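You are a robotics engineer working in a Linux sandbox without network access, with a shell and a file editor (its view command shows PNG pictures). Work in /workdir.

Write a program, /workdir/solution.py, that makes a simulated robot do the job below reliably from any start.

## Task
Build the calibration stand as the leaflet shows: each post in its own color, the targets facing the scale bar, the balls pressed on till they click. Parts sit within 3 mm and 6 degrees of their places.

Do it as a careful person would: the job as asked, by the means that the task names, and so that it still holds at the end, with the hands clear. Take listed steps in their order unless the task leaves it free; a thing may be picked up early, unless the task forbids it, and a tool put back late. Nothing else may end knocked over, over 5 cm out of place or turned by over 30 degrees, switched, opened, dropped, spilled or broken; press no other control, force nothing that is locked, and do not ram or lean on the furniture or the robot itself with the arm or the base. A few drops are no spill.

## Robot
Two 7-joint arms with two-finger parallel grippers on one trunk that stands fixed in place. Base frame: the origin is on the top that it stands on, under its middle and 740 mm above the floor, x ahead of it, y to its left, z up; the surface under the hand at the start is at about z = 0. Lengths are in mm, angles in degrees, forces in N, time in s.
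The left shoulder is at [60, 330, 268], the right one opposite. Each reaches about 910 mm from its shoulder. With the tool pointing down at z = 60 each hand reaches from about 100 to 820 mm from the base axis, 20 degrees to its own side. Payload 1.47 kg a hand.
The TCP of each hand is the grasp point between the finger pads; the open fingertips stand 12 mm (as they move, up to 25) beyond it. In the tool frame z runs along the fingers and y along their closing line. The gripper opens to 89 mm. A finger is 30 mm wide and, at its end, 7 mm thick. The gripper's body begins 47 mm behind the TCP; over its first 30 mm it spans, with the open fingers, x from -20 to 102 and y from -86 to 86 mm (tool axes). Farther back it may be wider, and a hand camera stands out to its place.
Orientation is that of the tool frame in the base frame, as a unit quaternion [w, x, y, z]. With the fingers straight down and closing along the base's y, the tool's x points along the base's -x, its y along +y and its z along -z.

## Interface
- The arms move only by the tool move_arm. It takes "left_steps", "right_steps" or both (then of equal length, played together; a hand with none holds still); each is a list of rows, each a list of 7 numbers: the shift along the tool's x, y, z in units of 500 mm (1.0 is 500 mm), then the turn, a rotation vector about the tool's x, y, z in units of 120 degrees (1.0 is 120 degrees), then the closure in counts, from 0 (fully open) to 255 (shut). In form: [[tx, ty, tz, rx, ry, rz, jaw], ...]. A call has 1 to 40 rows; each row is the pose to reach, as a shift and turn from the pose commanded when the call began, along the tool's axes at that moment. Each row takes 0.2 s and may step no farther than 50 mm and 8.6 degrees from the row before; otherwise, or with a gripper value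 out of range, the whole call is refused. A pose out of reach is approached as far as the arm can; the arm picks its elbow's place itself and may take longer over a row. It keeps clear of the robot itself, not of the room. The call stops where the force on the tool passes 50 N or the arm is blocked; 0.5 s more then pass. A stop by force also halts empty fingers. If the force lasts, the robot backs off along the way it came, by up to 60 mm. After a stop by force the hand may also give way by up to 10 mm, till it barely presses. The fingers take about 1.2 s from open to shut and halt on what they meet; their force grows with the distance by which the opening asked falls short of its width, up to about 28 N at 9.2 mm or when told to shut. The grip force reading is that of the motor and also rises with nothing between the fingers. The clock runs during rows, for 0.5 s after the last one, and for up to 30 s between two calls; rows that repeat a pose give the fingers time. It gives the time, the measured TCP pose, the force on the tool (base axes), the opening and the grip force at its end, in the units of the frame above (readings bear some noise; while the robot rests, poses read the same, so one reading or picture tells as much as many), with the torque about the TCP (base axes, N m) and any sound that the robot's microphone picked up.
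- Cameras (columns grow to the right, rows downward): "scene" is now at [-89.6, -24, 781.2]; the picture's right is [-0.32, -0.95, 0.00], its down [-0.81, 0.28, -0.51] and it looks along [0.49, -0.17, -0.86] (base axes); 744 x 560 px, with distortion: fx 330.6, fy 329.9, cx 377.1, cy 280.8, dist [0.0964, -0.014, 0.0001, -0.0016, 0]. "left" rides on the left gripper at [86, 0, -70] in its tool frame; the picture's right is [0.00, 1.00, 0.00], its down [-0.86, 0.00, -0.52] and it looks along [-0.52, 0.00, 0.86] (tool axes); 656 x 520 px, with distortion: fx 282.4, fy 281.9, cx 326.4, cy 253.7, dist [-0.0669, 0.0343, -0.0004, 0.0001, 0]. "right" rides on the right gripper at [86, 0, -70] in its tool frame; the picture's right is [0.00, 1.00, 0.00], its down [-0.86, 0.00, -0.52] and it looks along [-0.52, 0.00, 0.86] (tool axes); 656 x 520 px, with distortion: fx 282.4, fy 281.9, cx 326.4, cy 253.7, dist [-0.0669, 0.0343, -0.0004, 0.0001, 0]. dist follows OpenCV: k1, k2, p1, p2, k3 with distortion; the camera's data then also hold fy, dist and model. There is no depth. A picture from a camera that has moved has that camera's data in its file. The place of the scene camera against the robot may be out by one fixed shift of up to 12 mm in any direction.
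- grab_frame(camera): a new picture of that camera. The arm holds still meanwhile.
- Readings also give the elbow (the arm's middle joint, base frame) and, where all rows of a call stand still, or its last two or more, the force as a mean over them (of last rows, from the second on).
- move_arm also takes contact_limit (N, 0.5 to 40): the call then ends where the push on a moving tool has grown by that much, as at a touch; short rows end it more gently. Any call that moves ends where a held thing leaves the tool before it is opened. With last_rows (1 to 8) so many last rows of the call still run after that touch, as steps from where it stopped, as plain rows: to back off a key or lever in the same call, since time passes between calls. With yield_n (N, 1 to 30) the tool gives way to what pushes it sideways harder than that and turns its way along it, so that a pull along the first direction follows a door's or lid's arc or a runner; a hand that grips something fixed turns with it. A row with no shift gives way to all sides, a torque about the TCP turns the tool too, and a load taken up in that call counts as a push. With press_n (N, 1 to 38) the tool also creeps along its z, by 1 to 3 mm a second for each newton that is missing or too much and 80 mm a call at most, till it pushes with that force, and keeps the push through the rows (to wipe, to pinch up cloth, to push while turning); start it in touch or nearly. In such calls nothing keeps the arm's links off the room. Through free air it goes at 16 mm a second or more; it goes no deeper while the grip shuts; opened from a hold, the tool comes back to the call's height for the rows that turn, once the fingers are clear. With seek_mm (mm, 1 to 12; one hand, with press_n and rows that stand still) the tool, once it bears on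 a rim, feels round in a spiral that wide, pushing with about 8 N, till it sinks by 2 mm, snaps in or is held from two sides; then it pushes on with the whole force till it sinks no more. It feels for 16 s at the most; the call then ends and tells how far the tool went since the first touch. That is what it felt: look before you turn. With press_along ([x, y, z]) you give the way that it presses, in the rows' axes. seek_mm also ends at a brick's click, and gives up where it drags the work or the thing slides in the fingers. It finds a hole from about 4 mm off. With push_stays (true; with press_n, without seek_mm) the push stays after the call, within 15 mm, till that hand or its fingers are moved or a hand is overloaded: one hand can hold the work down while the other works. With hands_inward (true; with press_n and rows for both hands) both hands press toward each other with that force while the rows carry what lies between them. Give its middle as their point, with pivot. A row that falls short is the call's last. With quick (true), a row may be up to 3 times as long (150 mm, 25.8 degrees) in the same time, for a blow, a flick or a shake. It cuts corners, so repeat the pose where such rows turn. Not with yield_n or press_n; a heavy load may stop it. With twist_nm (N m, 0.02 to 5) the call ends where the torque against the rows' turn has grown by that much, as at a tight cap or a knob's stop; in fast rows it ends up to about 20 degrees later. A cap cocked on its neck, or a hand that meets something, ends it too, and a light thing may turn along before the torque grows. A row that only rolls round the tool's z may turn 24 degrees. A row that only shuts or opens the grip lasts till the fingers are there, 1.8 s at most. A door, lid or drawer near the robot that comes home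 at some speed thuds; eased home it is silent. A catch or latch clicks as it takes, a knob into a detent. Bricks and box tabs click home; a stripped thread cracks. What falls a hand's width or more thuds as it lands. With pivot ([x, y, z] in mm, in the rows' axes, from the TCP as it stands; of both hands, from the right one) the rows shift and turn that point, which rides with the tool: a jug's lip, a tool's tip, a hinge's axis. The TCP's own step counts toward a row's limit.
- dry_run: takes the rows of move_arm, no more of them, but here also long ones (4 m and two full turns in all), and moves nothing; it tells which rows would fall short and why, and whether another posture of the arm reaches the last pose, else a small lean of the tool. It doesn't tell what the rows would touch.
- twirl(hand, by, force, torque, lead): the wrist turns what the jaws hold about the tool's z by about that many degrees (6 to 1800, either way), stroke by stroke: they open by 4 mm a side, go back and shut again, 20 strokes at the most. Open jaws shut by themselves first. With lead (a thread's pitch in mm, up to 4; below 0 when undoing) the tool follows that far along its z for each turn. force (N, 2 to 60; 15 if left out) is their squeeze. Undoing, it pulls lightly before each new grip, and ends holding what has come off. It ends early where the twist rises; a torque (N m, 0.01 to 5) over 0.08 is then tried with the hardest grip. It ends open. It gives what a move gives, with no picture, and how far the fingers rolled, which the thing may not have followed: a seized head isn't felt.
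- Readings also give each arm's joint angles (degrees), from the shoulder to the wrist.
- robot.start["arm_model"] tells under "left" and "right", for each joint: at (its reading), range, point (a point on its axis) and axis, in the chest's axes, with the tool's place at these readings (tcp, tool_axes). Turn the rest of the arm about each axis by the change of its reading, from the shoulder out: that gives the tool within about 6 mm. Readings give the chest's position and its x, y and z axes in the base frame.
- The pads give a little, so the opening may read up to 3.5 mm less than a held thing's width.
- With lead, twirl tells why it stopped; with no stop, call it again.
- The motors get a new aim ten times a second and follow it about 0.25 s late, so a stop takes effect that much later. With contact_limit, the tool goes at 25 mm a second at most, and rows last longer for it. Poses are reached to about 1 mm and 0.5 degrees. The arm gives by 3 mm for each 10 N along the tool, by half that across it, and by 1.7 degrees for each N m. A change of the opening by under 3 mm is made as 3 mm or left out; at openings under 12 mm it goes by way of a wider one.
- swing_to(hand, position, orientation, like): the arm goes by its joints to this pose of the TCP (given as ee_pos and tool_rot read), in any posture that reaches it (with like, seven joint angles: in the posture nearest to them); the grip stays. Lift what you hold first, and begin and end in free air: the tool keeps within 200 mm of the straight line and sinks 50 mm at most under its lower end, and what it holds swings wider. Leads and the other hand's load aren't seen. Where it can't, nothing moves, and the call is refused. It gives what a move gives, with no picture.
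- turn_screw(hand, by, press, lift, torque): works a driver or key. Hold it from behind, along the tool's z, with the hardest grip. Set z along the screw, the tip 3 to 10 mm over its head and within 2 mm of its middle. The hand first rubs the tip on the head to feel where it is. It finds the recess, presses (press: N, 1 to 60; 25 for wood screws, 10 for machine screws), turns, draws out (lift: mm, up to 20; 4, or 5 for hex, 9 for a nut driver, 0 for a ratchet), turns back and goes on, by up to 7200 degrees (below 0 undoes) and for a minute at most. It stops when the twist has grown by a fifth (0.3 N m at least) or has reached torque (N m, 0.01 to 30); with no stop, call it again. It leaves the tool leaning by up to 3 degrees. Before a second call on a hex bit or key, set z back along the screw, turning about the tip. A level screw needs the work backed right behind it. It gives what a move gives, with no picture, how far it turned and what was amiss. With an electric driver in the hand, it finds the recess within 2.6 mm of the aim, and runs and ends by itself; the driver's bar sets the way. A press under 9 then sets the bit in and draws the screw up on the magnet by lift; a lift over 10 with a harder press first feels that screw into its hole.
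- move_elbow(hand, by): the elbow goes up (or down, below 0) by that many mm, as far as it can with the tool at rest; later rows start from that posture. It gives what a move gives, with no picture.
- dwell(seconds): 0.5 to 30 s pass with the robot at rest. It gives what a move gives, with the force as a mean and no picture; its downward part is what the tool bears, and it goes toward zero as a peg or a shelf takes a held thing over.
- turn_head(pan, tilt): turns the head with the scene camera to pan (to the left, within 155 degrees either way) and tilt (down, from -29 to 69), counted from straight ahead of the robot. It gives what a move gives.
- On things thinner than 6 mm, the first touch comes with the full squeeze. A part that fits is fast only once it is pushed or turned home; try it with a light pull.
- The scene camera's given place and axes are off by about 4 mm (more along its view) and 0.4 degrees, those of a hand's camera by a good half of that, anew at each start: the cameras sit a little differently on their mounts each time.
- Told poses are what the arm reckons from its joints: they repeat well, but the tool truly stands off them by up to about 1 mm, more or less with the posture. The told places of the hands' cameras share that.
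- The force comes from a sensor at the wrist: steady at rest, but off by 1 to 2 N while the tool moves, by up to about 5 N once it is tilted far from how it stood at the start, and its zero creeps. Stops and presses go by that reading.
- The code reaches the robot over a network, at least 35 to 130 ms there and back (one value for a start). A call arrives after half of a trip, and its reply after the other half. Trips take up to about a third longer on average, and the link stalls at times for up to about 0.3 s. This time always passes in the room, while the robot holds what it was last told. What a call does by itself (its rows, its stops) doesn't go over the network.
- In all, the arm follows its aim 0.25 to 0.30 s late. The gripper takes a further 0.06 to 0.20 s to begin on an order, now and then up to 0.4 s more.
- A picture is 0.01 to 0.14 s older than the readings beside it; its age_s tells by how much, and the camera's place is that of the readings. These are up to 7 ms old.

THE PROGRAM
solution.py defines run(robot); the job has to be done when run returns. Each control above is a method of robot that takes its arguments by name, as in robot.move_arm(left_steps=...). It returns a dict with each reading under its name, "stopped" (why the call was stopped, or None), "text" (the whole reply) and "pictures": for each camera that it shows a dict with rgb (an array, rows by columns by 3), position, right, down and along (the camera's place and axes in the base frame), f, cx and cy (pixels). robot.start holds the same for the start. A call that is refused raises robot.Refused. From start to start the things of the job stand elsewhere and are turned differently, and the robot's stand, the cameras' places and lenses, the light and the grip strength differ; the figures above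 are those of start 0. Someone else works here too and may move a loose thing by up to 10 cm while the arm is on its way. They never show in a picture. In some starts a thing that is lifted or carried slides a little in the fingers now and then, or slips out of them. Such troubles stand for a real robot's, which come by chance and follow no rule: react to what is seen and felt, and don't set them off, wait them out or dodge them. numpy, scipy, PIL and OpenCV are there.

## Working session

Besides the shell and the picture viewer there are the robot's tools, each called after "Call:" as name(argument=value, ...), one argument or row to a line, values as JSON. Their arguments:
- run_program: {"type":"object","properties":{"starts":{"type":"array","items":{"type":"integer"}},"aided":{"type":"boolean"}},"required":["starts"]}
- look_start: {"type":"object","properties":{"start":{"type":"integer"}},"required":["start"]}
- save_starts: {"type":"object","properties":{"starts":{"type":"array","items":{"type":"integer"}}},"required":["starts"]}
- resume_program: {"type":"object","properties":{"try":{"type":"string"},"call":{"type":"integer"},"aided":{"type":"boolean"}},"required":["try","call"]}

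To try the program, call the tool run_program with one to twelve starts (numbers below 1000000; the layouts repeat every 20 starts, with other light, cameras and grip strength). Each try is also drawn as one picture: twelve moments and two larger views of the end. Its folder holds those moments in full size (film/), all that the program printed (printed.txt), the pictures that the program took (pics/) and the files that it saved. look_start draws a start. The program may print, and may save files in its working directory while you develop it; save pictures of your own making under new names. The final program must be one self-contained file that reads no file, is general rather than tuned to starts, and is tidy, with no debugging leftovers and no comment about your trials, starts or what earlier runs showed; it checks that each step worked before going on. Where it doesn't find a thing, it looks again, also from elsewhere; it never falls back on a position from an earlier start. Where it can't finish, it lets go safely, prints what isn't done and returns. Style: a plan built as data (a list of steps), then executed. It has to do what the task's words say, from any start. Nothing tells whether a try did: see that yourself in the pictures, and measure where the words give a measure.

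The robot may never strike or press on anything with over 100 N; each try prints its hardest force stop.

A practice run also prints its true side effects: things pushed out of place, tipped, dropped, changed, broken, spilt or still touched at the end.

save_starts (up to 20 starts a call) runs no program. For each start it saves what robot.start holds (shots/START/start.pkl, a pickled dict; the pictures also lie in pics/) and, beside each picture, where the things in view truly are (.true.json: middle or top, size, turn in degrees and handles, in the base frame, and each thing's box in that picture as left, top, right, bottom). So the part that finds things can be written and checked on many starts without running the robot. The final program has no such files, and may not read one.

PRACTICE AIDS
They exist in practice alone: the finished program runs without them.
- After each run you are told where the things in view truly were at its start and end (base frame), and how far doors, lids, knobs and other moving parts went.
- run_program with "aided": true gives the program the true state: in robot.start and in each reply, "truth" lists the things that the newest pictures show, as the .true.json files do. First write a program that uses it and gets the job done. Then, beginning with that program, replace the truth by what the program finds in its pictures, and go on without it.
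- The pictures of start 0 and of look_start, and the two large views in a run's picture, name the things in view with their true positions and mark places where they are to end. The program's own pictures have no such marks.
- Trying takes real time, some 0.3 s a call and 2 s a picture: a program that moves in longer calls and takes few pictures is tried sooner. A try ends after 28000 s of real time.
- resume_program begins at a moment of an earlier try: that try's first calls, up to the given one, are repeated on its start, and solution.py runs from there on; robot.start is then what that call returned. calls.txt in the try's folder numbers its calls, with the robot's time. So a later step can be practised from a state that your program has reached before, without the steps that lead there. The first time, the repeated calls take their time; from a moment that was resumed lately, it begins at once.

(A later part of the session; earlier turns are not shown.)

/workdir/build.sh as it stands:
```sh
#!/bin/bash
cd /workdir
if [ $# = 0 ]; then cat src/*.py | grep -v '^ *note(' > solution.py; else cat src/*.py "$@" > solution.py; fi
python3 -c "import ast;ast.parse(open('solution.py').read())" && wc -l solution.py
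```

Call:
run_program(
  starts=[160,142,129,103,111],
  aided=true,
)

```text
start 160: the program ran to its end; ended at 711 s after 379 calls; force stops 0; side effects: none; picture: runs/042_start160/film.png
truly, at the start (base frame, mm): blue post middle [380.0, 165.0, 64.0], turned -90.0 degrees; red post middle [380.0, 105.0, 49.0], turned -90.0 degrees; yellow post middle [380.0, 45.0, 79.0], turned -90.0 degrees; checkered target middle [310.0, 145.0, 43.0], turned -90.0 degrees; checkered target middle [310.0, 65.0, 43.0], turned -90.0 degrees; scale bar middle [329.0, -564.0, 6.0], turned 11.0 degrees; white ball middle [468.0, -217.0, 24.0], turned 122.0 degrees; white ball middle [231.0, -416.0, 24.0], turned -72.0 degrees; white ball middle [200.0, -216.0, 24.0], turned 55.0 degrees; leaflet middle [639.0, -266.0, 133.0], turned -83.0 degrees; calibration plate middle [325.0, -150.0, 20.0], turned -90.0 degrees
truly, at the end (base frame, mm): blue post middle [360.0, -235.0, 73.0], turned -144.0 degrees; red post middle [360.0, -65.0, 58.0], turned -11.0 degrees; yellow post middle [365.0, -150.0, 88.0], turned -32.0 degrees; checkered target middle [317.0, -102.0, 52.0], turned -91.0 degrees; checkered target middle [317.0, -198.0, 52.0], turned -90.0 degrees; scale bar middle [277.0, -151.0, 24.0], turned 90.0 degrees; white ball middle [360.0, -65.0, 112.0], turned -83.0 degrees; white ball middle [365.0, -150.0, 172.0], turned 128.0 degrees; white ball middle [360.0, -235.0, 142.0], turned 163.0 degrees
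The stand is built and checked.

start 142: the program ran to its end; ended at 622 s after 352 calls; force stops 0; side effects: none; picture: runs/042_start142/film.png
truly, at the start (base frame, mm): blue post middle [330.0, 215.0, 64.0], turned -90.0 degrees; red post middle [330.0, 155.0, 49.0], turned -90.0 degrees; yellow post middle [330.0, 95.0, 79.0], turned -90.0 degrees; checkered target middle [260.0, 195.0, 43.0], turned -90.0 degrees; checkered target middle [260.0, 115.0, 43.0], turned -90.0 degrees; scale bar middle [415.0, -171.0, 6.0], turned 94.0 degrees; white ball middle [403.0, -77.0, 24.0], turned -45.0 degrees; white ball middle [311.0, -420.0, 33.0], turned -93.0 degrees; white ball middle [239.0, -438.0, 24.0], turned -92.0 degrees; leaflet middle [621.0, -152.0, 133.0], turned -79.0 degrees; calibration plate middle [275.0, -100.0, 20.0], turned -90.0 degrees
truly, at the end (base frame, mm): blue post middle [310.0, -185.0, 73.0], turned -12.0 degrees; red post middle [310.0, -15.0, 58.0], turned -104.0 degrees; yellow post middle [315.0, -100.0, 88.0], turned -58.0 degrees; checkered target middle [267.0, -52.0, 52.0], turned -90.0 degrees; checkered target middle [267.0, -148.0, 52.0], turned -90.0 degrees; scale bar middle [227.0, -100.0, 24.0], turned 90.0 degrees; white ball middle [310.0, -15.0, 112.0], turned -7.0 degrees; white ball middle [310.0, -185.0, 142.0], turned -100.0 degrees; white ball middle [315.0, -100.0, 172.0], turned 91.0 degrees
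The stand is built and checked.

start 129: the program ran to its end; ended at 705 s after 376 calls; force stops 0; side effects: none; picture: runs/042_start129/film.png
truly, at the start (base frame, mm): blue post middle [280.0, 365.0, 64.0], turned -90.0 degrees; red post middle [280.0, 305.0, 49.0], turned -90.0 degrees; yellow post middle [280.0, 245.0, 79.0], turned -90.0 degrees; checkered target middle [210.0, 345.0, 43.0], turned -90.0 degrees; checkered target middle [210.0, 265.0, 43.0], turned -90.0 degrees; scale bar middle [94.0, -158.0, 6.0], turned -80.0 degrees; white ball middle [411.0, -301.0, 24.0], turned 178.0 degrees; white ball middle [186.0, -109.0, 24.0], turned -58.0 degrees; white ball middle [358.0, -58.0, 24.0], turned -168.0 degrees; leaflet middle [564.0, -21.0, 133.0], turned -92.0 degrees; calibration plate middle [225.0, 50.0, 20.0], turned -90.0 degrees; camera lens middle [590.0, 630.0, 40.0], turned -90.0 degrees
truly, at the end (base frame, mm): blue post middle [260.0, -35.0, 73.0], turned -118.0 degrees; red post middle [260.0, 135.0, 58.0], turned -34.0 degrees; yellow post middle [265.0, 50.0, 88.0], turned -100.0 degrees; checkered target middle [217.0, 2.0, 52.0], turned -90.0 degrees; checkered target middle [217.0, 98.0, 52.0], turned -89.0 degrees; scale bar middle [177.0, 50.0, 24.0], turned 90.0 degrees; white ball middle [265.0, 50.0, 172.0], turned -82.0 degrees; white ball middle [260.0, -35.0, 142.0], turned -71.0 degrees; white ball middle [260.0, 135.0, 112.0], turned 89.0 degrees
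The stand is built and checked.

start 103: the program ran to its end; ended at 655 s after 378 calls; force stops 0; side effects: none; picture: runs/042_start103/film.png
truly, at the start (base frame, mm): blue post middle [380.0, 165.0, 64.0], turned -90.0 degrees; red post middle [380.0, 105.0, 49.0], turned -90.0 degrees; yellow post middle [380.0, 45.0, 79.0], turned -90.0 degrees; checkered target middle [310.0, 145.0, 43.0], turned -90.0 degrees; checkered target middle [310.0, 65.0, 43.0], turned -90.0 degrees; scale bar middle [173.0, -520.0, 6.0], turned 14.0 degrees; white ball middle [241.0, -389.0, 24.0], turned 16.0 degrees; white ball middle [167.0, -386.0, 24.0], turned 106.0 degrees; white ball middle [395.0, -459.0, 33.0], turned 88.0 degrees; leaflet middle [591.0, -199.0, 133.0], turned -85.0 degrees; calibration plate middle [325.0, -150.0, 20.0], turned -90.0 degrees
truly, at the end (base frame, mm): blue post middle [360.0, -235.0, 73.0], turned -165.0 degrees; red post middle [360.0, -65.0, 58.0], turned -90.0 degrees; yellow post middle [365.0, -150.0, 88.0], turned -59.0 degrees; checkered target middle [317.0, -102.0, 52.0], turned -90.0 degrees; checkered target middle [317.0, -198.0, 52.0], turned -90.0 degrees; scale bar middle [277.0, -150.0, 24.0], turned 90.0 degrees; white ball middle [360.0, -65.0, 112.0], turned -76.0 degrees; white ball middle [365.0, -150.0, 172.0], turned 77.0 degrees; white ball middle [360.0, -235.0, 142.0], turned 59.0 degrees
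The stand is built and checked.

start 111: the program ran to its end; ended at 758 s after 412 calls; force stops 0; side effects: none; picture: runs/042_start111/film.png
truly, at the start (base frame, mm): blue post middle [330.0, 315.0, 64.0], turned -90.0 degrees; red post middle [330.0, 255.0, 49.0], turned -90.0 degrees; yellow post middle [330.0, 195.0, 79.0], turned -90.0 degrees; checkered target middle [260.0, 295.0, 43.0], turned -90.0 degrees; checkered target middle [260.0, 215.0, 43.0], turned -90.0 degrees; scale bar middle [125.0, -201.0, 6.0], turned -22.0 degrees; white ball middle [324.0, -335.0, 33.0], turned -19.0 degrees; white ball middle [244.0, -328.0, 24.0], turned -150.0 degrees; white ball middle [393.0, -92.0, 24.0], turned -162.0 degrees; leaflet middle [558.0, 53.0, 133.0], turned -83.0 degrees; calibration plate middle [275.0, 0.0, 20.0], turned -90.0 degrees
truly, at the end (base frame, mm): blue post middle [310.0, -85.0, 73.0], turned -148.0 degrees; red post middle [310.0, 85.0, 58.0], turned -133.0 degrees; yellow post middle [315.0, 0.0, 88.0], turned -147.0 degrees; checkered target middle [267.0, 48.0, 52.0], turned -90.0 degrees; checkered target middle [267.0, -48.0, 52.0], turned -90.0 degrees; scale bar middle [227.0, 0.0, 24.0], turned 90.0 degrees; white ball middle [310.0, -85.0, 142.0], turned 13.0 degrees; white ball middle [315.0, 0.0, 172.0], turned 166.0 degrees; white ball middle [310.0, 85.0, 112.0], turned -74.0 degrees
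Going back over it: the red post slipped out of the fingers.
The stand is built and checked.
```

```bash
cd /workdir && cp /tmp/final_040.py solution.py; for r in runs/042_*; do echo "== $r"; grep "^STRESS\|^LOWERED\|^TROUBLE\|^seek\|^plain\|^insert\|^again\|^press" $r/log.txt | sed 's/  */ /g; s/\[ /[/g; s/^\(seek\|plain\|insert\|again\) \[[^ ]* [^ ]* \([^]]*\)\].*/\1 \2/; s/^press.*\] /click /' | tr '\n' ' ' | sed 's/STRESS/\n/g; s/LOWERED /=>/g; s/  */ /g' | cut -c1-200; echo; done
```

```text
== runs/042_start103

 bar [-0.66 -2.1 0. ] insert 18.72 again 18.72 plain -0.38 =>True 
 target [2.2 0. 0. ] insert 13.28 again 13.28 plain 13.08 plain 13.08 seek -0.82 =>True 
 target [1.2 -0. -0. ] insert 10.67 again 10.77 plain -0.73 =>True 
 post [0.05 1.5 0. ] insert 0.4 =>True 
 post [-1.38 -2.44 0. ] insert 18.64 again 0.34 =>True 
 post [-1.21 -0.88 0. ] insert 19.23 again 19.03 plain -0.57 =>True 
 ball [-1.99 -2.24 0. ] insert 8.87 again 8.47 again 0.57 =>True click True 
 ball [-0.28 1.47 0. ] insert 0.56 =>True click True 
 ball [2.31 -1.91 0. ] insert 1.47 =>True click True 

== runs/042_start111

 bar [-1.25 1.81 0. ] insert 19.01 again 0.91 =>True 
 target [2.2 0. 0.01] insert -1.11 =>True 
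 target [2.2 -0. 0.01] insert -0.23 =>True 
 post [1.47 0.31 0. ] insert 7.01 again 7.01 plain 6.91 plain 6.81 =>True 
 post [1.31 -0.73 0. ] insert 18.66 again -0.14 =>True TROUBLE the red post slipped out of the fingers 
 post [-2.1 1.85 0. ] insert 0.06 =>True 
 ball [0.31 -1.47 0. ] insert 0.8 =>True click True 
 ball [0.83 -1.25 0. ] insert 0.89 =>True click True 
 ball [-2.64 1.42 0. ] insert 9.2 again 9.3 plain 9.4 plain 9.4 seek 9.3 =>False insert 0.83 =>True click True 

== runs/042_start129

 bar [1.54 1.57 0. ] insert 19.59 again 19.29 plain 19.19 plain 19.19 seek 0.29 =>True 
 target [-2.2 -0. -0. ] insert 10.96 again 11.86 plain 10.76 plain -0.54 =>True 
 target [-1.2 -0. -0. ] insert 11.44 again 11.04 again 11.04 plain 10.84 plain 10.64 seek 0.14 =>True 
 post [1.49 0.14 0. ] insert 0.24 =>True 
 post [1.47 0.28 0. ] insert 18.2 again 3.2 again 3.1 plain -0.1 =>True 
 post [1.44 -0.42 0. ] insert 17.63 again 17.53 plain 17.53 plain 17.53 seek -4.27 =>False insert 18.19 again -0.41 =>True 
 ball [2.96 0.51 0. ] insert 9.45 again 9.35 plain 8.95 plain 8.95 seek 0.85 =>True click True 
 ball [-0.54 -1.4 0. ] insert 1.02 =>True click True 
 ball [3. 0.15 0. ] insert 9.19 again 9.19 plain 9.09 plain 9.09 seek 8.89 =>False insert 0.4 =>True click True 

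== runs/042_start142

 bar [1.07 0.54 0. ] insert 17.52 again 17.32 plain -0.28 =>True 
 target [2.2 0. 0. ] insert 9.74 again -0.46 =>True 
 target [-1.2 0. 0. ] insert -0.26 =>True 
 post [0.88 -2.66 0. ] insert 22.8 again 1.2 =>True 
 post [2.78 0.33 0. ] insert 0.7 =>True 
 post [-0.44 -1.43 0. ] insert 19.99 again 19.99 plain 0.29 =>True 
 ball [-2.77 -1.16 0. ] insert 9.96 again 9.96 plain 10.06 plain 9.96 seek 1.66 =>True click True 
 ball [-1.09 -1.03 0. ] insert 1.25 =>True click True 
 ball [-1.36 -2.67 0. ] insert 10.42 again 10.42 plain 10.32 plain 10.32 seek 10.12 =>False insert 1.95 =>True click True 

== runs/042_start160

 bar [-0.66 -2.1 0. ] insert 17.45 again 17.35 plain -0.55 =>True 
 target [2.2 0.01 -0. ] insert 12.05 again 12.15 plain -0.75 =>True 
 target [1.2 -0. -0. ] insert -0.63 =>True 
 post [0.05 1.5 0. ] insert 18.6 again -0.1 =>True 
 post [-1.38 -2.44 0. ] insert 22.28 again 22.18 plain 22.38 plain 22.38 seek 0.28 =>True 
 post [-1.21 -0.88 0. ] insert 19.23 again 19.23 plain 11.13 plain -0.07 =>True 
 ball [-1.99 -2.24 0. ] insert 9.71 again 9.51 plain 9.41 plain 9.31 seek 1.11 =>True click True 
 ball [-0.28 1.47 0. ] insert 10.04 again 10.14 plain 9.84 plain 9.84 seek 9.84 =>False insert 1.31 =>True click True 
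 ball [2.31 -1.91 0. ] insert 9.93 again 9.73 plain 9.73 plain 9.73 seek 9.73 =>False insert 1.22 =>True click True 
```

```bash
cd /workdir && ./build.sh && cp solution.py /tmp/final_043.py && rm -rf /tmp/src_043 && cp -r src /tmp/src_043 && awk 'length>120' solution.py; grep -n "note(\|open(\|truth\|pickle\|\.json" solution.py; diff /tmp/final_040.py solution.py
```

```text
2213 solution.py
1802,1803c1802,1803
< # Half as far off as a target's tab is when it has slid down the outside of its slot.
< BESIDE_SEAT = 5.2
---
> # A part that stops this high has met something; one this far aside has slid down the outside of its seat.
> HELD_UP, BESIDE_SEAT = 2.5, 5.2
1993c1993,1996
<         """Lowers the held part, feeling for the opening where it lands on a rim; tells whether it has gone in."""
---
>         """Lowers the held part; tells whether it has gone in.
> 
>         Where it is held up it is pushed, and only if it stays on the rim does it feel about, which can drag the plate.
>         """
1997,1998c2000,2001
<         def is_held_up():
<             return arm.pose.p[2] - tool.p[2] > 2.5 and not part.clicked
---
>         def height():
>             return 0 if part.clicked else arm.pose.p[2] - tool.p[2]
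2001c2004
<             height = arm.pose.p[2]
---
>             before = height()
2003c2006
<             if not is_held_up() or height - arm.pose.p[2] < 0.4:
---
>             if height() < HELD_UP or before - height() < 0.4:
2005c2008
<         if is_held_up():
---
>         if height() > HELD_UP:
2008,2009c2011,2012
<             for options in ({}, {'seek_mm': 4}):
<                 if is_held_up():
---
>             for above, options in ((HELD_UP, {}), (HELD_UP, {}), (0.4 * step.depth, {'seek_mm': 4})):
>                 if height() > above:
2013c2016
<         return part.clicked or -4 < arm.pose.p[2] - tool.p[2] < 0.6 * step.depth and (touched or not step.onto)
---
>         return -4 < height() < 0.6 * step.depth and (touched or part.clicked or not step.onto)
```

Call:
run_program(
  starts=[172,173,174,175,176,177,178,179,180,181,182,183],
)

```text
start 172: the program ran to its end; ended at 618 s after 337 calls; force stops 0; side effects: none; picture: runs/043_start172/film.png
truly, at the start (base frame, mm): blue post middle [280.0, 415.0, 64.0], turned -90.0 degrees; red post middle [280.0, 355.0, 49.0], turned -90.0 degrees; yellow post middle [280.0, 295.0, 79.0], turned -90.0 degrees; checkered target middle [210.0, 395.0, 43.0], turned -90.0 degrees; checkered target middle [210.0, 315.0, 43.0], turned -90.0 degrees; scale bar middle [355.0, 80.0, 6.0], turned 109.0 degrees; white ball middle [368.0, -116.0, 24.0], turned 27.0 degrees; white ball middle [97.0, 22.0, 24.0], turned 20.0 degrees; white ball middle [128.0, -169.0, 24.0], turned 30.0 degrees; leaflet middle [542.0, 102.0, 133.0], turned -94.0 degrees; calibration plate middle [225.0, 100.0, 20.0], turned -90.0 degrees
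truly, at the end (base frame, mm): blue post middle [260.0, 15.0, 73.0], turned -175.0 degrees; red post middle [260.0, 185.0, 58.0], turned -60.0 degrees; yellow post middle [265.0, 100.0, 88.0], turned -104.0 degrees; checkered target middle [217.0, 52.0, 52.0], turned -90.0 degrees; checkered target middle [217.0, 148.0, 52.0], turned -90.0 degrees; scale bar middle [177.0, 100.0, 24.0], turned 90.0 degrees; white ball middle [260.0, 185.0, 112.0], turned -157.0 degrees; white ball middle [265.0, 100.0, 172.0], turned 5.0 degrees; white ball middle [260.0, 15.0, 142.0], turned -63.0 degrees
The stand is built and checked.

start 173: the program ran to its end; ended at 600 s after 332 calls; force stops 0; side effects: none; picture: runs/043_start173/film.png
truly, at the start (base frame, mm): blue post middle [330.0, 415.0, 64.0], turned -90.0 degrees; red post middle [330.0, 355.0, 49.0], turned -90.0 degrees; yellow post middle [330.0, 295.0, 79.0], turned -90.0 degrees; checkered target middle [260.0, 395.0, 43.0], turned -90.0 degrees; checkered target middle [260.0, 315.0, 43.0], turned -90.0 degrees; scale bar middle [335.0, -313.0, 6.0], turned 173.0 degrees; white ball middle [423.0, 161.0, 24.0], turned 87.0 degrees; white ball middle [149.0, -74.0, 24.0], turned 8.0 degrees; white ball middle [215.0, -65.0, 24.0], turned -84.0 degrees; leaflet middle [588.0, -20.0, 133.0], turned -84.0 degrees; calibration plate middle [275.0, 100.0, 20.0], turned -90.0 degrees; camera lens middle [640.0, 680.0, 40.0], turned -90.0 degrees
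truly, at the end (base frame, mm): blue post middle [310.0, 15.0, 73.0], turned 133.0 degrees; red post middle [310.0, 185.0, 58.0], turned -130.0 degrees; yellow post middle [315.0, 100.0, 88.0], turned -121.0 degrees; checkered target middle [267.0, 148.0, 52.0], turned -90.0 degrees; checkered target middle [267.0, 52.0, 52.0], turned -90.0 degrees; scale bar middle [227.0, 100.0, 24.0], turned -90.0 degrees; white ball middle [310.0, 185.0, 112.0], turned -23.0 degrees; white ball middle [315.0, 100.0, 172.0], turned -65.0 degrees; white ball middle [310.0, 15.0, 142.0], turned 33.0 degrees
The stand is built and checked.

start 174: the program ran to its end; ended at 644 s after 364 calls; force stops 0; side effects: none; picture: runs/043_start174/film.png
truly, at the start (base frame, mm): blue post middle [380.0, 315.0, 64.0], turned -90.0 degrees; red post middle [380.0, 255.0, 49.0], turned -90.0 degrees; yellow post middle [380.0, 195.0, 79.0], turned -90.0 degrees; checkered target middle [310.0, 295.0, 43.0], turned -90.0 degrees; checkered target middle [310.0, 215.0, 43.0], turned -90.0 degrees; scale bar middle [321.0, -244.0, 6.0], turned -75.0 degrees; white ball middle [189.0, -301.0, 24.0], turned 29.0 degrees; white ball middle [293.0, -393.0, 24.0], turned 49.0 degrees; white ball middle [532.0, -303.0, 24.0], turned 59.0 degrees; calibration plate middle [325.0, 0.0, 20.0], turned -90.0 degrees; leaflet middle [614.0, 26.0, 133.0], turned -106.0 degrees
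truly, at the end (base frame, mm): blue post middle [360.0, -85.0, 73.0], turned -135.0 degrees; red post middle [360.0, 85.0, 58.0], turned 105.0 degrees; yellow post middle [365.0, 0.0, 88.0], turned -50.0 degrees; checkered target middle [317.0, 48.0, 52.0], turned -90.0 degrees; checkered target middle [317.0, -48.0, 52.0], turned -90.0 degrees; scale bar middle [277.0, 0.0, 24.0], turned -90.0 degrees; white ball middle [360.0, -85.0, 142.0], turned 43.0 degrees; white ball middle [365.0, 0.0, 172.0], turned 109.0 degrees; white ball middle [360.0, 85.0, 112.0], turned 177.0 degrees
Going back over it: the ball slipped out of the fingers.
The stand is built and checked.

start 175: the program ran to its end; ended at 580 s after 330 calls; force stops 0; side effects: none; picture: runs/043_start175/film.png
truly, at the start (base frame, mm): blue post middle [330.0, 265.0, 64.0], turned -90.0 degrees; red post middle [330.0, 205.0, 49.0], turned -90.0 degrees; yellow post middle [330.0, 145.0, 79.0], turned -90.0 degrees; checkered target middle [260.0, 245.0, 43.0], turned -90.0 degrees; checkered target middle [260.0, 165.0, 43.0], turned -90.0 degrees; scale bar middle [331.0, -470.0, 6.0], turned 26.0 degrees; white ball middle [423.0, -32.0, 24.0], turned 87.0 degrees; white ball middle [129.0, -187.0, 24.0], turned 110.0 degrees; white ball middle [396.0, -103.0, 24.0], turned 93.0 degrees; leaflet middle [594.0, -39.0, 133.0], turned -99.0 degrees; calibration plate middle [275.0, -50.0, 20.0], turned -90.0 degrees; camera lens middle [640.0, 530.0, 40.0], turned -90.0 degrees
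truly, at the end (base frame, mm): blue post middle [310.0, -135.0, 73.0], turned -149.0 degrees; red post middle [310.0, 35.0, 58.0], turned -135.0 degrees; yellow post middle [315.0, -50.0, 88.0], turned -90.0 degrees; checkered target middle [267.0, -2.0, 52.0], turned -90.0 degrees; checkered target middle [267.0, -98.0, 52.0], turned -90.0 degrees; scale bar middle [227.0, -50.0, 24.0], turned 90.0 degrees; white ball middle [310.0, 35.0, 112.0], turned 99.0 degrees; white ball middle [315.0, -50.0, 172.0], turned -58.0 degrees; white ball middle [310.0, -135.0, 142.0], turned 75.0 degrees
The stand is built and checked.

start 176: the program ran to its end; ended at 598 s after 339 calls; force stops 0; side effects: none; picture: runs/043_start176/film.png
truly, at the start (base frame, mm): blue post middle [380.0, 315.0, 64.0], turned -90.0 degrees; red post middle [380.0, 255.0, 49.0], turned -90.0 degrees; yellow post middle [380.0, 195.0, 79.0], turned -90.0 degrees; checkered target middle [310.0, 295.0, 43.0], turned -90.0 degrees; checkered target middle [310.0, 215.0, 43.0], turned -90.0 degrees; scale bar middle [336.0, -404.0, 6.0], turned -76.0 degrees; white ball middle [291.0, -256.0, 24.0], turned -149.0 degrees; white ball middle [481.0, -303.0, 24.0], turned -30.0 degrees; white ball middle [298.0, -181.0, 24.0], turned 133.0 degrees; calibration plate middle [325.0, 0.0, 20.0], turned -90.0 degrees; leaflet middle [622.0, 2.0, 133.0], turned -87.0 degrees
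truly, at the end (base frame, mm): blue post middle [360.0, -85.0, 73.0], turned -104.0 degrees; red post middle [360.0, 85.0, 58.0], turned -31.0 degrees; yellow post middle [365.0, 0.0, 88.0], turned -114.0 degrees; checkered target middle [317.0, 48.0, 52.0], turned -90.0 degrees; checkered target middle [317.0, -48.0, 52.0], turned -90.0 degrees; scale bar middle [277.0, 0.0, 24.0], turned -90.0 degrees; white ball middle [360.0, -85.0, 142.0], turned -144.0 degrees; white ball middle [365.0, 0.0, 172.0], turned 126.0 degrees; white ball middle [360.0, 85.0, 112.0], turned 124.0 degrees
The stand is built and checked.

start 177: the program ran to its end; ended at 637 s after 342 calls; force stops 0; side effects: none; picture: runs/043_start177/film.png
truly, at the start (base frame, mm): blue post middle [280.0, 315.0, 64.0], turned -90.0 degrees; red post middle [280.0, 255.0, 49.0], turned -90.0 degrees; yellow post middle [280.0, 195.0, 79.0], turned -90.0 degrees; scale bar middle [222.0, -299.0, 6.0], turned -79.0 degrees; white ball middle [300.0, -186.0, 33.0], turned 74.0 degrees; leaflet middle [556.0, -11.0, 133.0], turned -71.0 degrees; camera lens middle [590.0, 580.0, 40.0], turned -90.0 degrees; calibration plate middle [225.0, 0.0, 20.0], turned -90.0 degrees
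truly, at the end (base frame, mm): blue post middle [260.0, -85.0, 73.0], turned -75.0 degrees; red post middle [260.0, 85.0, 58.0], turned 30.0 degrees; yellow post middle [265.0, 0.0, 88.0], turned -1.0 degrees; checkered target middle [217.0, 48.0, 52.0], turned -89.0 degrees; checkered target middle [217.0, -48.0, 52.0], turned -90.0 degrees; scale bar middle [177.0, 0.0, 24.0], turned 90.0 degrees; white ball middle [260.0, -85.0, 142.0], turned -121.0 degrees; white ball middle [265.0, 0.0, 172.0], turned 147.0 degrees; white ball middle [260.0, 85.0, 112.0], turned -169.0 degrees
The stand is built and checked.

start 178: the program ran to its end; ended at 681 s after 370 calls; force stops 0; side effects: none; picture: runs/043_start178/film.png
truly, at the start (base frame, mm): blue post middle [380.0, 165.0, 64.0], turned -90.0 degrees; red post middle [380.0, 105.0, 49.0], turned -90.0 degrees; yellow post middle [380.0, 45.0, 79.0], turned -90.0 degrees; checkered target middle [310.0, 145.0, 43.0], turned -90.0 degrees; checkered target middle [310.0, 65.0, 43.0], turned -90.0 degrees; scale bar middle [308.0, -397.0, 6.0], turned -69.0 degrees; white ball middle [234.0, -326.0, 24.0], turned -175.0 degrees; white ball middle [464.0, -213.0, 24.0], turned -3.0 degrees; leaflet middle [649.0, -126.0, 133.0], turned -86.0 degrees; calibration plate middle [325.0, -150.0, 20.0], turned -90.0 degrees
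truly, at the end (base frame, mm): blue post middle [360.0, -235.0, 73.0], turned 147.0 degrees; red post middle [360.0, -65.0, 58.0], turned -29.0 degrees; yellow post middle [365.0, -150.0, 88.0], turned -166.0 degrees; checkered target middle [317.0, -102.0, 52.0], turned -90.0 degrees; checkered target middle [317.0, -198.0, 52.0], turned -90.0 degrees; scale bar middle [277.0, -150.0, 24.0], turned 90.0 degrees; white ball middle [360.0, -235.0, 142.0], turned -87.0 degrees; white ball middle [365.0, -150.0, 172.0], turned 173.0 degrees; white ball middle [360.0, -65.0, 112.0], turned 70.0 degrees
The stand is built and checked.

start 179: the program ran to its end; ended at 638 s after 336 calls; force stops 0; side effects: none; picture: runs/043_start179/film.png
truly, at the start (base frame, mm): blue post middle [330.0, 415.0, 64.0], turned -90.0 degrees; red post middle [330.0, 355.0, 49.0], turned -90.0 degrees; yellow post middle [330.0, 295.0, 79.0], turned -90.0 degrees; checkered target middle [260.0, 395.0, 43.0], turned -90.0 degrees; checkered target middle [260.0, 315.0, 43.0], turned -90.0 degrees; scale bar middle [120.0, -171.0, 6.0], turned 54.0 degrees; white ball middle [126.0, 9.0, 24.0], turned -31.0 degrees; white ball middle [222.0, -206.0, 24.0], turned -99.0 degrees; white ball middle [289.0, -318.0, 24.0], turned 68.0 degrees; leaflet middle [524.0, 27.0, 133.0], turned -78.0 degrees; calibration plate middle [275.0, 100.0, 20.0], turned -90.0 degrees
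truly, at the end (base frame, mm): blue post middle [310.0, 15.0, 73.0], turned 137.0 degrees; red post middle [310.0, 185.0, 58.0], turned -110.0 degrees; yellow post middle [315.0, 100.0, 88.0], turned -89.0 degrees; checkered target middle [267.0, 148.0, 52.0], turned -90.0 degrees; checkered target middle [267.0, 52.0, 52.0], turned -90.0 degrees; scale bar middle [227.0, 100.0, 24.0], turned -90.0 degrees; white ball middle [310.0, 185.0, 112.0], turned -160.0 degrees; white ball middle [310.0, 15.0, 142.0], turned 65.0 degrees; white ball middle [315.0, 100.0, 172.0], turned 117.0 degrees
The stand is built and checked.

start 180: the program ran to its end; ended at 649 s after 362 calls; force stops 0; side effects: none; picture: runs/043_start180/film.png
truly, at the start (base frame, mm): blue post middle [380.0, 165.0, 64.0], turned -90.0 degrees; red post middle [380.0, 105.0, 49.0], turned -90.0 degrees; yellow post middle [380.0, 45.0, 79.0], turned -90.0 degrees; checkered target middle [310.0, 145.0, 43.0], turned -90.0 degrees; checkered target middle [310.0, 65.0, 43.0], turned -90.0 degrees; scale bar middle [329.0, -564.0, 6.0], turned 11.0 degrees; white ball middle [468.0, -217.0, 24.0], turned 122.0 degrees; white ball middle [231.0, -416.0, 24.0], turned -72.0 degrees; white ball middle [200.0, -216.0, 24.0], turned 55.0 degrees; calibration plate middle [325.0, -150.0, 20.0], turned -90.0 degrees; leaflet middle [639.0, -266.0, 133.0], turned -83.0 degrees
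truly, at the end (base frame, mm): blue post middle [360.0, -235.0, 73.0], turned 46.0 degrees; red post middle [360.0, -65.0, 58.0], turned -154.0 degrees; yellow post middle [365.0, -150.0, 88.0], turned 165.0 degrees; checkered target middle [317.0, -102.0, 52.0], turned -91.0 degrees; checkered target middle [317.0, -198.0, 52.0], turned -90.0 degrees; scale bar middle [277.0, -150.0, 24.0], turned 90.0 degrees; white ball middle [360.0, -65.0, 112.0], turned -85.0 degrees; white ball middle [365.0, -150.0, 172.0], turned -21.0 degrees; white ball middle [360.0, -235.0, 142.0], turned 40.0 degrees
Going back over it: the fingers missed the scale bar.
The stand is built and checked.

start 181: the program ran to its end; ended at 590 s after 328 calls; force stops 0; side effects: none; picture: runs/043_start181/film.png
truly, at the start (base frame, mm): blue post middle [380.0, 265.0, 64.0], turned -90.0 degrees; red post middle [380.0, 205.0, 49.0], turned -90.0 degrees; yellow post middle [380.0, 145.0, 79.0], turned -90.0 degrees; checkered target middle [310.0, 245.0, 43.0], turned -90.0 degrees; checkered target middle [310.0, 165.0, 43.0], turned -90.0 degrees; scale bar middle [172.0, -332.0, 6.0], turned 89.0 degrees; white ball middle [464.0, -218.0, 24.0], turned 63.0 degrees; white ball middle [209.0, -9.0, 24.0], turned -58.0 degrees; white ball middle [429.0, -349.0, 24.0], turned -64.0 degrees; calibration plate middle [325.0, -50.0, 20.0], turned -90.0 degrees; leaflet middle [652.0, -46.0, 133.0], turned -87.0 degrees
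truly, at the end (base frame, mm): blue post middle [360.0, -135.0, 73.0], turned -178.0 degrees; red post middle [360.0, 35.0, 58.0], turned 164.0 degrees; yellow post middle [365.0, -50.0, 88.0], turned -6.0 degrees; checkered target middle [317.0, -2.0, 52.0], turned -90.0 degrees; checkered target middle [317.0, -98.0, 52.0], turned -90.0 degrees; scale bar middle [277.0, -50.0, 24.0], turned -90.0 degrees; white ball middle [360.0, -135.0, 142.0], turned 175.0 degrees; white ball middle [360.0, 35.0, 112.0], turned 47.0 degrees; white ball middle [365.0, -50.0, 172.0], turned -112.0 degrees
The stand is built and checked.

start 182: the program ran to its end; ended at 560 s after 323 calls; force stops 0; side effects: none; picture: runs/043_start182/film.png
truly, at the start (base frame, mm): blue post middle [330.0, 215.0, 64.0], turned -90.0 degrees; red post middle [330.0, 155.0, 49.0], turned -90.0 degrees; yellow post middle [330.0, 95.0, 79.0], turned -90.0 degrees; checkered target middle [260.0, 195.0, 43.0], turned -90.0 degrees; checkered target middle [260.0, 115.0, 43.0], turned -90.0 degrees; scale bar middle [415.0, -171.0, 6.0], turned 94.0 degrees; white ball middle [403.0, -77.0, 24.0], turned -45.0 degrees; white ball middle [311.0, -420.0, 33.0], turned -93.0 degrees; white ball middle [239.0, -438.0, 24.0], turned -92.0 degrees; leaflet middle [621.0, -152.0, 133.0], turned -79.0 degrees; calibration plate middle [275.0, -100.0, 20.0], turned -90.0 degrees
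truly, at the end (base frame, mm): blue post middle [310.0, -185.0, 73.0], turned 122.0 degrees; red post middle [310.0, -15.0, 58.0], turned -120.0 degrees; yellow post middle [315.0, -100.0, 88.0], turned -50.0 degrees; checkered target middle [267.0, -52.0, 52.0], turned -90.0 degrees; checkered target middle [267.0, -148.0, 52.0], turned -90.0 degrees; scale bar middle [227.0, -100.0, 24.0], turned 90.0 degrees; white ball middle [310.0, -15.0, 112.0], turned -137.0 degrees; white ball middle [310.0, -185.0, 142.0], turned -47.0 degrees; white ball middle [315.0, -100.0, 172.0], turned -170.0 degrees
The stand is built and checked.

start 183: the program ran to its end; ended at 717 s after 393 calls; force stops 0; side effects: none; picture: runs/043_start183/film.png
truly, at the start (base frame, mm): blue post middle [380.0, 165.0, 64.0], turned -90.0 degrees; red post middle [380.0, 105.0, 49.0], turned -90.0 degrees; yellow post middle [380.0, 45.0, 79.0], turned -90.0 degrees; checkered target middle [310.0, 145.0, 43.0], turned -90.0 degrees; checkered target middle [310.0, 65.0, 43.0], turned -90.0 degrees; scale bar middle [172.0, -520.0, 6.0], turned 14.0 degrees; white ball middle [241.0, -389.0, 24.0], turned 16.0 degrees; white ball middle [167.0, -386.0, 24.0], turned 106.0 degrees; white ball middle [394.0, -459.0, 33.0], turned 88.0 degrees; calibration plate middle [325.0, -150.0, 20.0], turned -90.0 degrees; leaflet middle [591.0, -199.0, 133.0], turned -85.0 degrees
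truly, at the end (base frame, mm): blue post middle [360.0, -235.0, 73.0], turned -147.0 degrees; red post middle [360.0, -65.0, 58.0], turned -165.0 degrees; yellow post middle [365.0, -150.0, 88.0], turned 105.0 degrees; checkered target middle [317.0, -102.0, 52.0], turned -91.0 degrees; checkered target middle [317.0, -198.0, 52.0], turned -91.0 degrees; scale bar middle [277.0, -150.0, 24.0], turned 90.0 degrees; white ball middle [360.0, -65.0, 112.0], turned -77.0 degrees; white ball middle [365.0, -150.0, 172.0], turned 140.0 degrees; white ball middle [360.0, -235.0, 142.0], turned 169.0 degrees
Going back over it: the ball slipped out of the fingers.
The stand is built and checked.
```

```bash
cd /workdir && cmp solution.py /tmp/final_043.py && echo same && wc -l solution.py && python -m py_compile solution.py && echo ok
```

```text
same
2213 solution.py
ok
```

Call:
run_program(
  starts=[184,185,186,187,188,189,190,191],
)

```text
start 184: the program ran to its end; ended at 625 s after 340 calls; force stops 0; side effects: none; picture: runs/044_start184/film.png
truly, at the start (base frame, mm): blue post middle [380.0, 415.0, 64.0], turned -90.0 degrees; red post middle [380.0, 355.0, 49.0], turned -90.0 degrees; yellow post middle [380.0, 295.0, 79.0], turned -90.0 degrees; checkered target middle [310.0, 395.0, 43.0], turned -90.0 degrees; checkered target middle [310.0, 315.0, 43.0], turned -90.0 degrees; scale bar middle [183.0, -52.0, 6.0], turned 3.0 degrees; white ball middle [251.0, -77.0, 17.0], turned -70.0 degrees; white ball middle [359.0, -262.0, 24.0], turned -174.0 degrees; white ball middle [249.0, -116.0, 24.0], turned -57.0 degrees; leaflet middle [554.0, -22.0, 133.0], turned -100.0 degrees; calibration plate middle [325.0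, 100.0, 20.0], turned -90.0 degrees; camera lens middle [690.0, 680.0, 40.0], turned -90.0 degrees
truly, at the end (base frame, mm): blue post middle [360.0, 15.0, 73.0], turned -163.0 degrees; red post middle [360.0, 185.0, 58.0], turned -168.0 degrees; yellow post middle [365.0, 100.0, 88.0], turned 107.0 degrees; checkered target middle [317.0, 148.0, 52.0], turned -91.0 degrees; checkered target middle [317.0, 52.0, 52.0], turned -91.0 degrees; scale bar middle [277.0, 100.0, 24.0], turned 90.0 degrees; white ball middle [365.0, 100.0, 172.0], turned 25.0 degrees; white ball middle [360.0, 15.0, 142.0], turned -111.0 degrees; white ball middle [360.0, 185.0, 112.0], turned -109.0 degrees
The stand is built and checked.

start 185: the program ran to its end; ended at 558 s after 319 calls; force stops 0; side effects: none; picture: runs/044_start185/film.png
truly, at the start (base frame, mm): blue post middle [380.0, 265.0, 64.0], turned -90.0 degrees; red post middle [380.0, 205.0, 49.0], turned -90.0 degrees; yellow post middle [380.0, 145.0, 79.0], turned -90.0 degrees; checkered target middle [310.0, 245.0, 43.0], turned -90.0 degrees; checkered target middle [310.0, 165.0, 43.0], turned -90.0 degrees; scale bar middle [110.0, -151.0, 6.0], turned -163.0 degrees; white ball middle [244.0, -272.0, 24.0], turned -113.0 degrees; white ball middle [470.0, -28.0, 24.0], turned 125.0 degrees; white ball middle [316.0, -224.0, 24.0], turned -170.0 degrees; calibration plate middle [325.0, -50.0, 20.0], turned -90.0 degrees; leaflet middle [655.0, 42.0, 133.0], turned -78.0 degrees
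truly, at the end (base frame, mm): blue post middle [360.0, -135.0, 73.0], turned -132.0 degrees; red post middle [360.0, 35.0, 58.0], turned 118.0 degrees; yellow post middle [365.0, -50.0, 88.0], turned 43.0 degrees; checkered target middle [317.0, -2.0, 52.0], turned -90.0 degrees; checkered target middle [317.0, -98.0, 52.0], turned -90.0 degrees; scale bar middle [277.0, -50.0, 24.0], turned 90.0 degrees; white ball middle [365.0, -50.0, 172.0], turned -128.0 degrees; white ball middle [360.0, 35.0, 112.0], turned -105.0 degrees; white ball middle [360.0, -135.0, 142.0], turned -145.0 degrees
The stand is built and checked.

start 186: the program ran to its end; ended at 610 s after 337 calls; force stops 0; side effects: none; picture: runs/044_start186/film.png
truly, at the start (base frame, mm): blue post middle [380.0, 315.0, 64.0], turned -90.0 degrees; red post middle [380.0, 255.0, 49.0], turned -90.0 degrees; yellow post middle [380.0, 195.0, 79.0], turned -90.0 degrees; checkered target middle [310.0, 295.0, 43.0], turned -90.0 degrees; checkered target middle [310.0, 215.0, 43.0], turned -90.0 degrees; scale bar middle [418.0, -392.0, 6.0], turned -94.0 degrees; white ball middle [451.0, -155.0, 24.0], turned 115.0 degrees; white ball middle [470.0, 24.0, 24.0], turned -82.0 degrees; white ball middle [283.0, -218.0, 24.0], turned 161.0 degrees; calibration plate middle [325.0, 0.0, 20.0], turned -90.0 degrees; leaflet middle [637.0, -17.0, 133.0], turned -83.0 degrees
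truly, at the end (base frame, mm): blue post middle [360.0, -85.0, 73.0], turned 104.0 degrees; red post middle [360.0, 85.0, 58.0], turned -178.0 degrees; yellow post middle [365.0, 0.0, 88.0], turned 148.0 degrees; checkered target middle [317.0, 48.0, 52.0], turned -91.0 degrees; checkered target middle [317.0, -48.0, 52.0], turned -90.0 degrees; scale bar middle [277.0, 0.0, 24.0], turned -90.0 degrees; white ball middle [360.0, -85.0, 142.0], turned 115.0 degrees; white ball middle [360.0, 85.0, 112.0], turned -34.0 degrees; white ball middle [365.0, 0.0, 172.0], turned 149.0 degrees
The stand is built and checked.

start 187: the program ran to its end; ended at 679 s after 393 calls; force stops 0; side effects: none; picture: runs/044_start187/film.png
truly, at the start (base frame, mm): blue post middle [380.0, 415.0, 64.0], turned -90.0 degrees; red post middle [380.0, 355.0, 49.0], turned -90.0 degrees; yellow post middle [380.0, 295.0, 79.0], turned -90.0 degrees; checkered target middle [310.0, 395.0, 43.0], turned -90.0 degrees; checkered target middle [310.0, 315.0, 43.0], turned -90.0 degrees; scale bar middle [252.0, -196.0, 6.0], turned 42.0 degrees; white ball middle [477.0, -91.0, 24.0], turned -162.0 degrees; white ball middle [475.0, -247.0, 24.0], turned 76.0 degrees; white ball middle [347.0, -315.0, 24.0], turned 134.0 degrees; leaflet middle [648.0, 150.0, 133.0], turned -85.0 degrees; calibration plate middle [325.0, 100.0, 20.0], turned -90.0 degrees
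truly, at the end (base frame, mm): blue post middle [360.0, 15.0, 73.0], turned -13.0 degrees; red post middle [360.0, 185.0, 58.0], turned 161.0 degrees; yellow post middle [365.0, 100.0, 88.0], turned 0.0 degrees; checkered target middle [317.0, 148.0, 52.0], turned -90.0 degrees; checkered target middle [317.0, 52.0, 52.0], turned -90.0 degrees; scale bar middle [277.0, 100.0, 24.0], turned -90.0 degrees; white ball middle [365.0, 100.0, 172.0], turned -43.0 degrees; white ball middle [360.0, 185.0, 112.0], turned -140.0 degrees; white ball middle [360.0, 15.0, 142.0], turned -129.0 degrees
Going back over it: the fingers missed the scale bar.
Going back over it: the ball slipped out of the fingers.
The stand is built and checked.

start 188: the program ran to its end; ended at 588 s after 335 calls; force stops 0; side effects: none; picture: runs/044_start188/film.png
truly, at the start (base frame, mm): blue post middle [380.0, 365.0, 64.0], turned -90.0 degrees; red post middle [380.0, 305.0, 49.0], turned -90.0 degrees; yellow post middle [380.0, 245.0, 79.0], turned -90.0 degrees; checkered target middle [310.0, 345.0, 43.0], turned -90.0 degrees; checkered target middle [310.0, 265.0, 43.0], turned -90.0 degrees; scale bar middle [119.0, -170.0, 6.0], turned -90.0 degrees; white ball middle [216.0, -305.0, 24.0], turned -75.0 degrees; white ball middle [268.0, -148.0, 24.0], turned 150.0 degrees; white ball middle [495.0, 22.0, 24.0], turned -179.0 degrees; calibration plate middle [325.0, 50.0, 20.0], turned -90.0 degrees; camera lens middle [690.0, 630.0, 40.0], turned -90.0 degrees; leaflet middle [672.0, 74.0, 133.0], turned -97.0 degrees
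truly, at the end (base frame, mm): blue post middle [360.0, -35.0, 73.0], turned -30.0 degrees; red post middle [360.0, 135.0, 58.0], turned -120.0 degrees; yellow post middle [365.0, 50.0, 88.0], turned 120.0 degrees; checkered target middle [317.0, 98.0, 52.0], turned -91.0 degrees; checkered target middle [317.0, 2.0, 52.0], turned -90.0 degrees; scale bar middle [277.0, 50.0, 24.0], turned 90.0 degrees; white ball middle [365.0, 50.0, 172.0], turned -49.0 degrees; white ball middle [360.0, -35.0, 142.0], turned 103.0 degrees; white ball middle [360.0, 135.0, 112.0], turned 99.0 degrees
The stand is built and checked.

start 189: the program ran to its end; ended at 648 s after 364 calls; force stops 0; side effects: none; picture: runs/044_start189/film.png
truly, at the start (base frame, mm): blue post middle [280.0, 365.0, 64.0], turned -90.0 degrees; red post middle [280.0, 305.0, 49.0], turned -90.0 degrees; yellow post middle [280.0, 245.0, 79.0], turned -90.0 degrees; checkered target middle [210.0, 345.0, 43.0], turned -90.0 degrees; checkered target middle [210.0, 265.0, 43.0], turned -90.0 degrees; scale bar middle [94.0, -158.0, 6.0], turned -80.0 degrees; white ball middle [411.0, -301.0, 24.0], turned 178.0 degrees; white ball middle [186.0, -109.0, 24.0], turned -58.0 degrees; white ball middle [358.0, -58.0, 24.0], turned -168.0 degrees; leaflet middle [564.0, -21.0, 133.0], turned -92.0 degrees; calibration plate middle [225.0, 50.0, 20.0], turned -90.0 degrees
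truly, at the end (base frame, mm): blue post middle [260.0, -35.0, 73.0], turned -30.0 degrees; red post middle [260.0, 135.0, 58.0], turned -30.0 degrees; yellow post middle [265.0, 50.0, 88.0], turned -103.0 degrees; checkered target middle [217.0, 2.0, 52.0], turned -90.0 degrees; checkered target middle [217.0, 98.0, 52.0], turned -90.0 degrees; scale bar middle [177.0, 50.0, 24.0], turned 90.0 degrees; white ball middle [265.0, 50.0, 172.0], turned -60.0 degrees; white ball middle [260.0, -35.0, 142.0], turned -81.0 degrees; white ball middle [260.0, 135.0, 112.0], turned -18.0 degrees
Going back over it: the scale bar slipped out of the fingers.
The stand is built and checked.

start 190: the program ran to its end; ended at 558 s after 319 calls; force stops 0; side effects: none; picture: runs/044_start190/film.png
truly, at the start (base frame, mm): blue post middle [330.0, 315.0, 64.0], turned -90.0 degrees; red post middle [330.0, 255.0, 49.0], turned -90.0 degrees; yellow post middle [330.0, 195.0, 79.0], turned -90.0 degrees; checkered target middle [260.0, 295.0, 43.0], turned -90.0 degrees; checkered target middle [260.0, 215.0, 43.0], turned -90.0 degrees; scale bar middle [113.0, -221.0, 6.0], turned -158.0 degrees; white ball middle [442.0, 40.0, 24.0], turned 176.0 degrees; white ball middle [414.0, -171.0, 24.0], turned -1.0 degrees; white ball middle [243.0, -186.0, 24.0], turned 74.0 degrees; leaflet middle [586.0, -53.0, 133.0], turned -90.0 degrees; calibration plate middle [275.0, 0.0, 20.0], turned -90.0 degrees
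truly, at the end (base frame, mm): blue post middle [310.0, -85.0, 73.0], turned -168.0 degrees; red post middle [310.0, 85.0, 58.0], turned -133.0 degrees; yellow post middle [315.0, 0.0, 88.0], turned -104.0 degrees; checkered target middle [267.0, 48.0, 52.0], turned -90.0 degrees; checkered target middle [267.0, -48.0, 52.0], turned -90.0 degrees; scale bar middle [227.0, 0.0, 24.0], turned 90.0 degrees; white ball middle [310.0, 85.0, 112.0], turned -76.0 degrees; white ball middle [315.0, 0.0, 172.0], turned -16.0 degrees; white ball middle [310.0, -85.0, 142.0], turned 94.0 degrees
The stand is built and checked.

start 191: the program ran to its end; ended at 679 s after 382 calls; force stops 0; side effects: none; picture: runs/044_start191/film.png
truly, at the start (base frame, mm): blue post middle [330.0, 315.0, 64.0], turned -90.0 degrees; red post middle [330.0, 255.0, 49.0], turned -90.0 degrees; yellow post middle [330.0, 195.0, 79.0], turned -90.0 degrees; checkered target middle [260.0, 295.0, 43.0], turned -90.0 degrees; checkered target middle [260.0, 215.0, 43.0], turned -90.0 degrees; scale bar middle [125.0, -201.0, 6.0], turned -22.0 degrees; white ball middle [324.0, -335.0, 33.0], turned -19.0 degrees; white ball middle [244.0, -328.0, 24.0], turned -150.0 degrees; white ball middle [393.0, -92.0, 24.0], turned -162.0 degrees; leaflet middle [558.0, 53.0, 133.0], turned -83.0 degrees; calibration plate middle [275.0, 0.0, 20.0], turned -90.0 degrees
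truly, at the end (base frame, mm): blue post middle [310.0, -85.0, 73.0], turned -133.0 degrees; red post middle [310.0, 85.0, 58.0], turned -180.0 degrees; yellow post middle [315.0, 0.0, 88.0], turned 168.0 degrees; checkered target middle [267.0, 48.0, 52.0], turned -90.0 degrees; checkered target middle [267.0, -48.0, 52.0], turned -90.0 degrees; scale bar middle [227.0, 0.0, 24.0], turned 90.0 degrees; white ball middle [310.0, -85.0, 142.0], turned 20.0 degrees; white ball middle [310.0, 85.0, 112.0], turned 8.0 degrees
Going back over it: the scale bar slipped out of the fingers.
The stand is built and checked.
```

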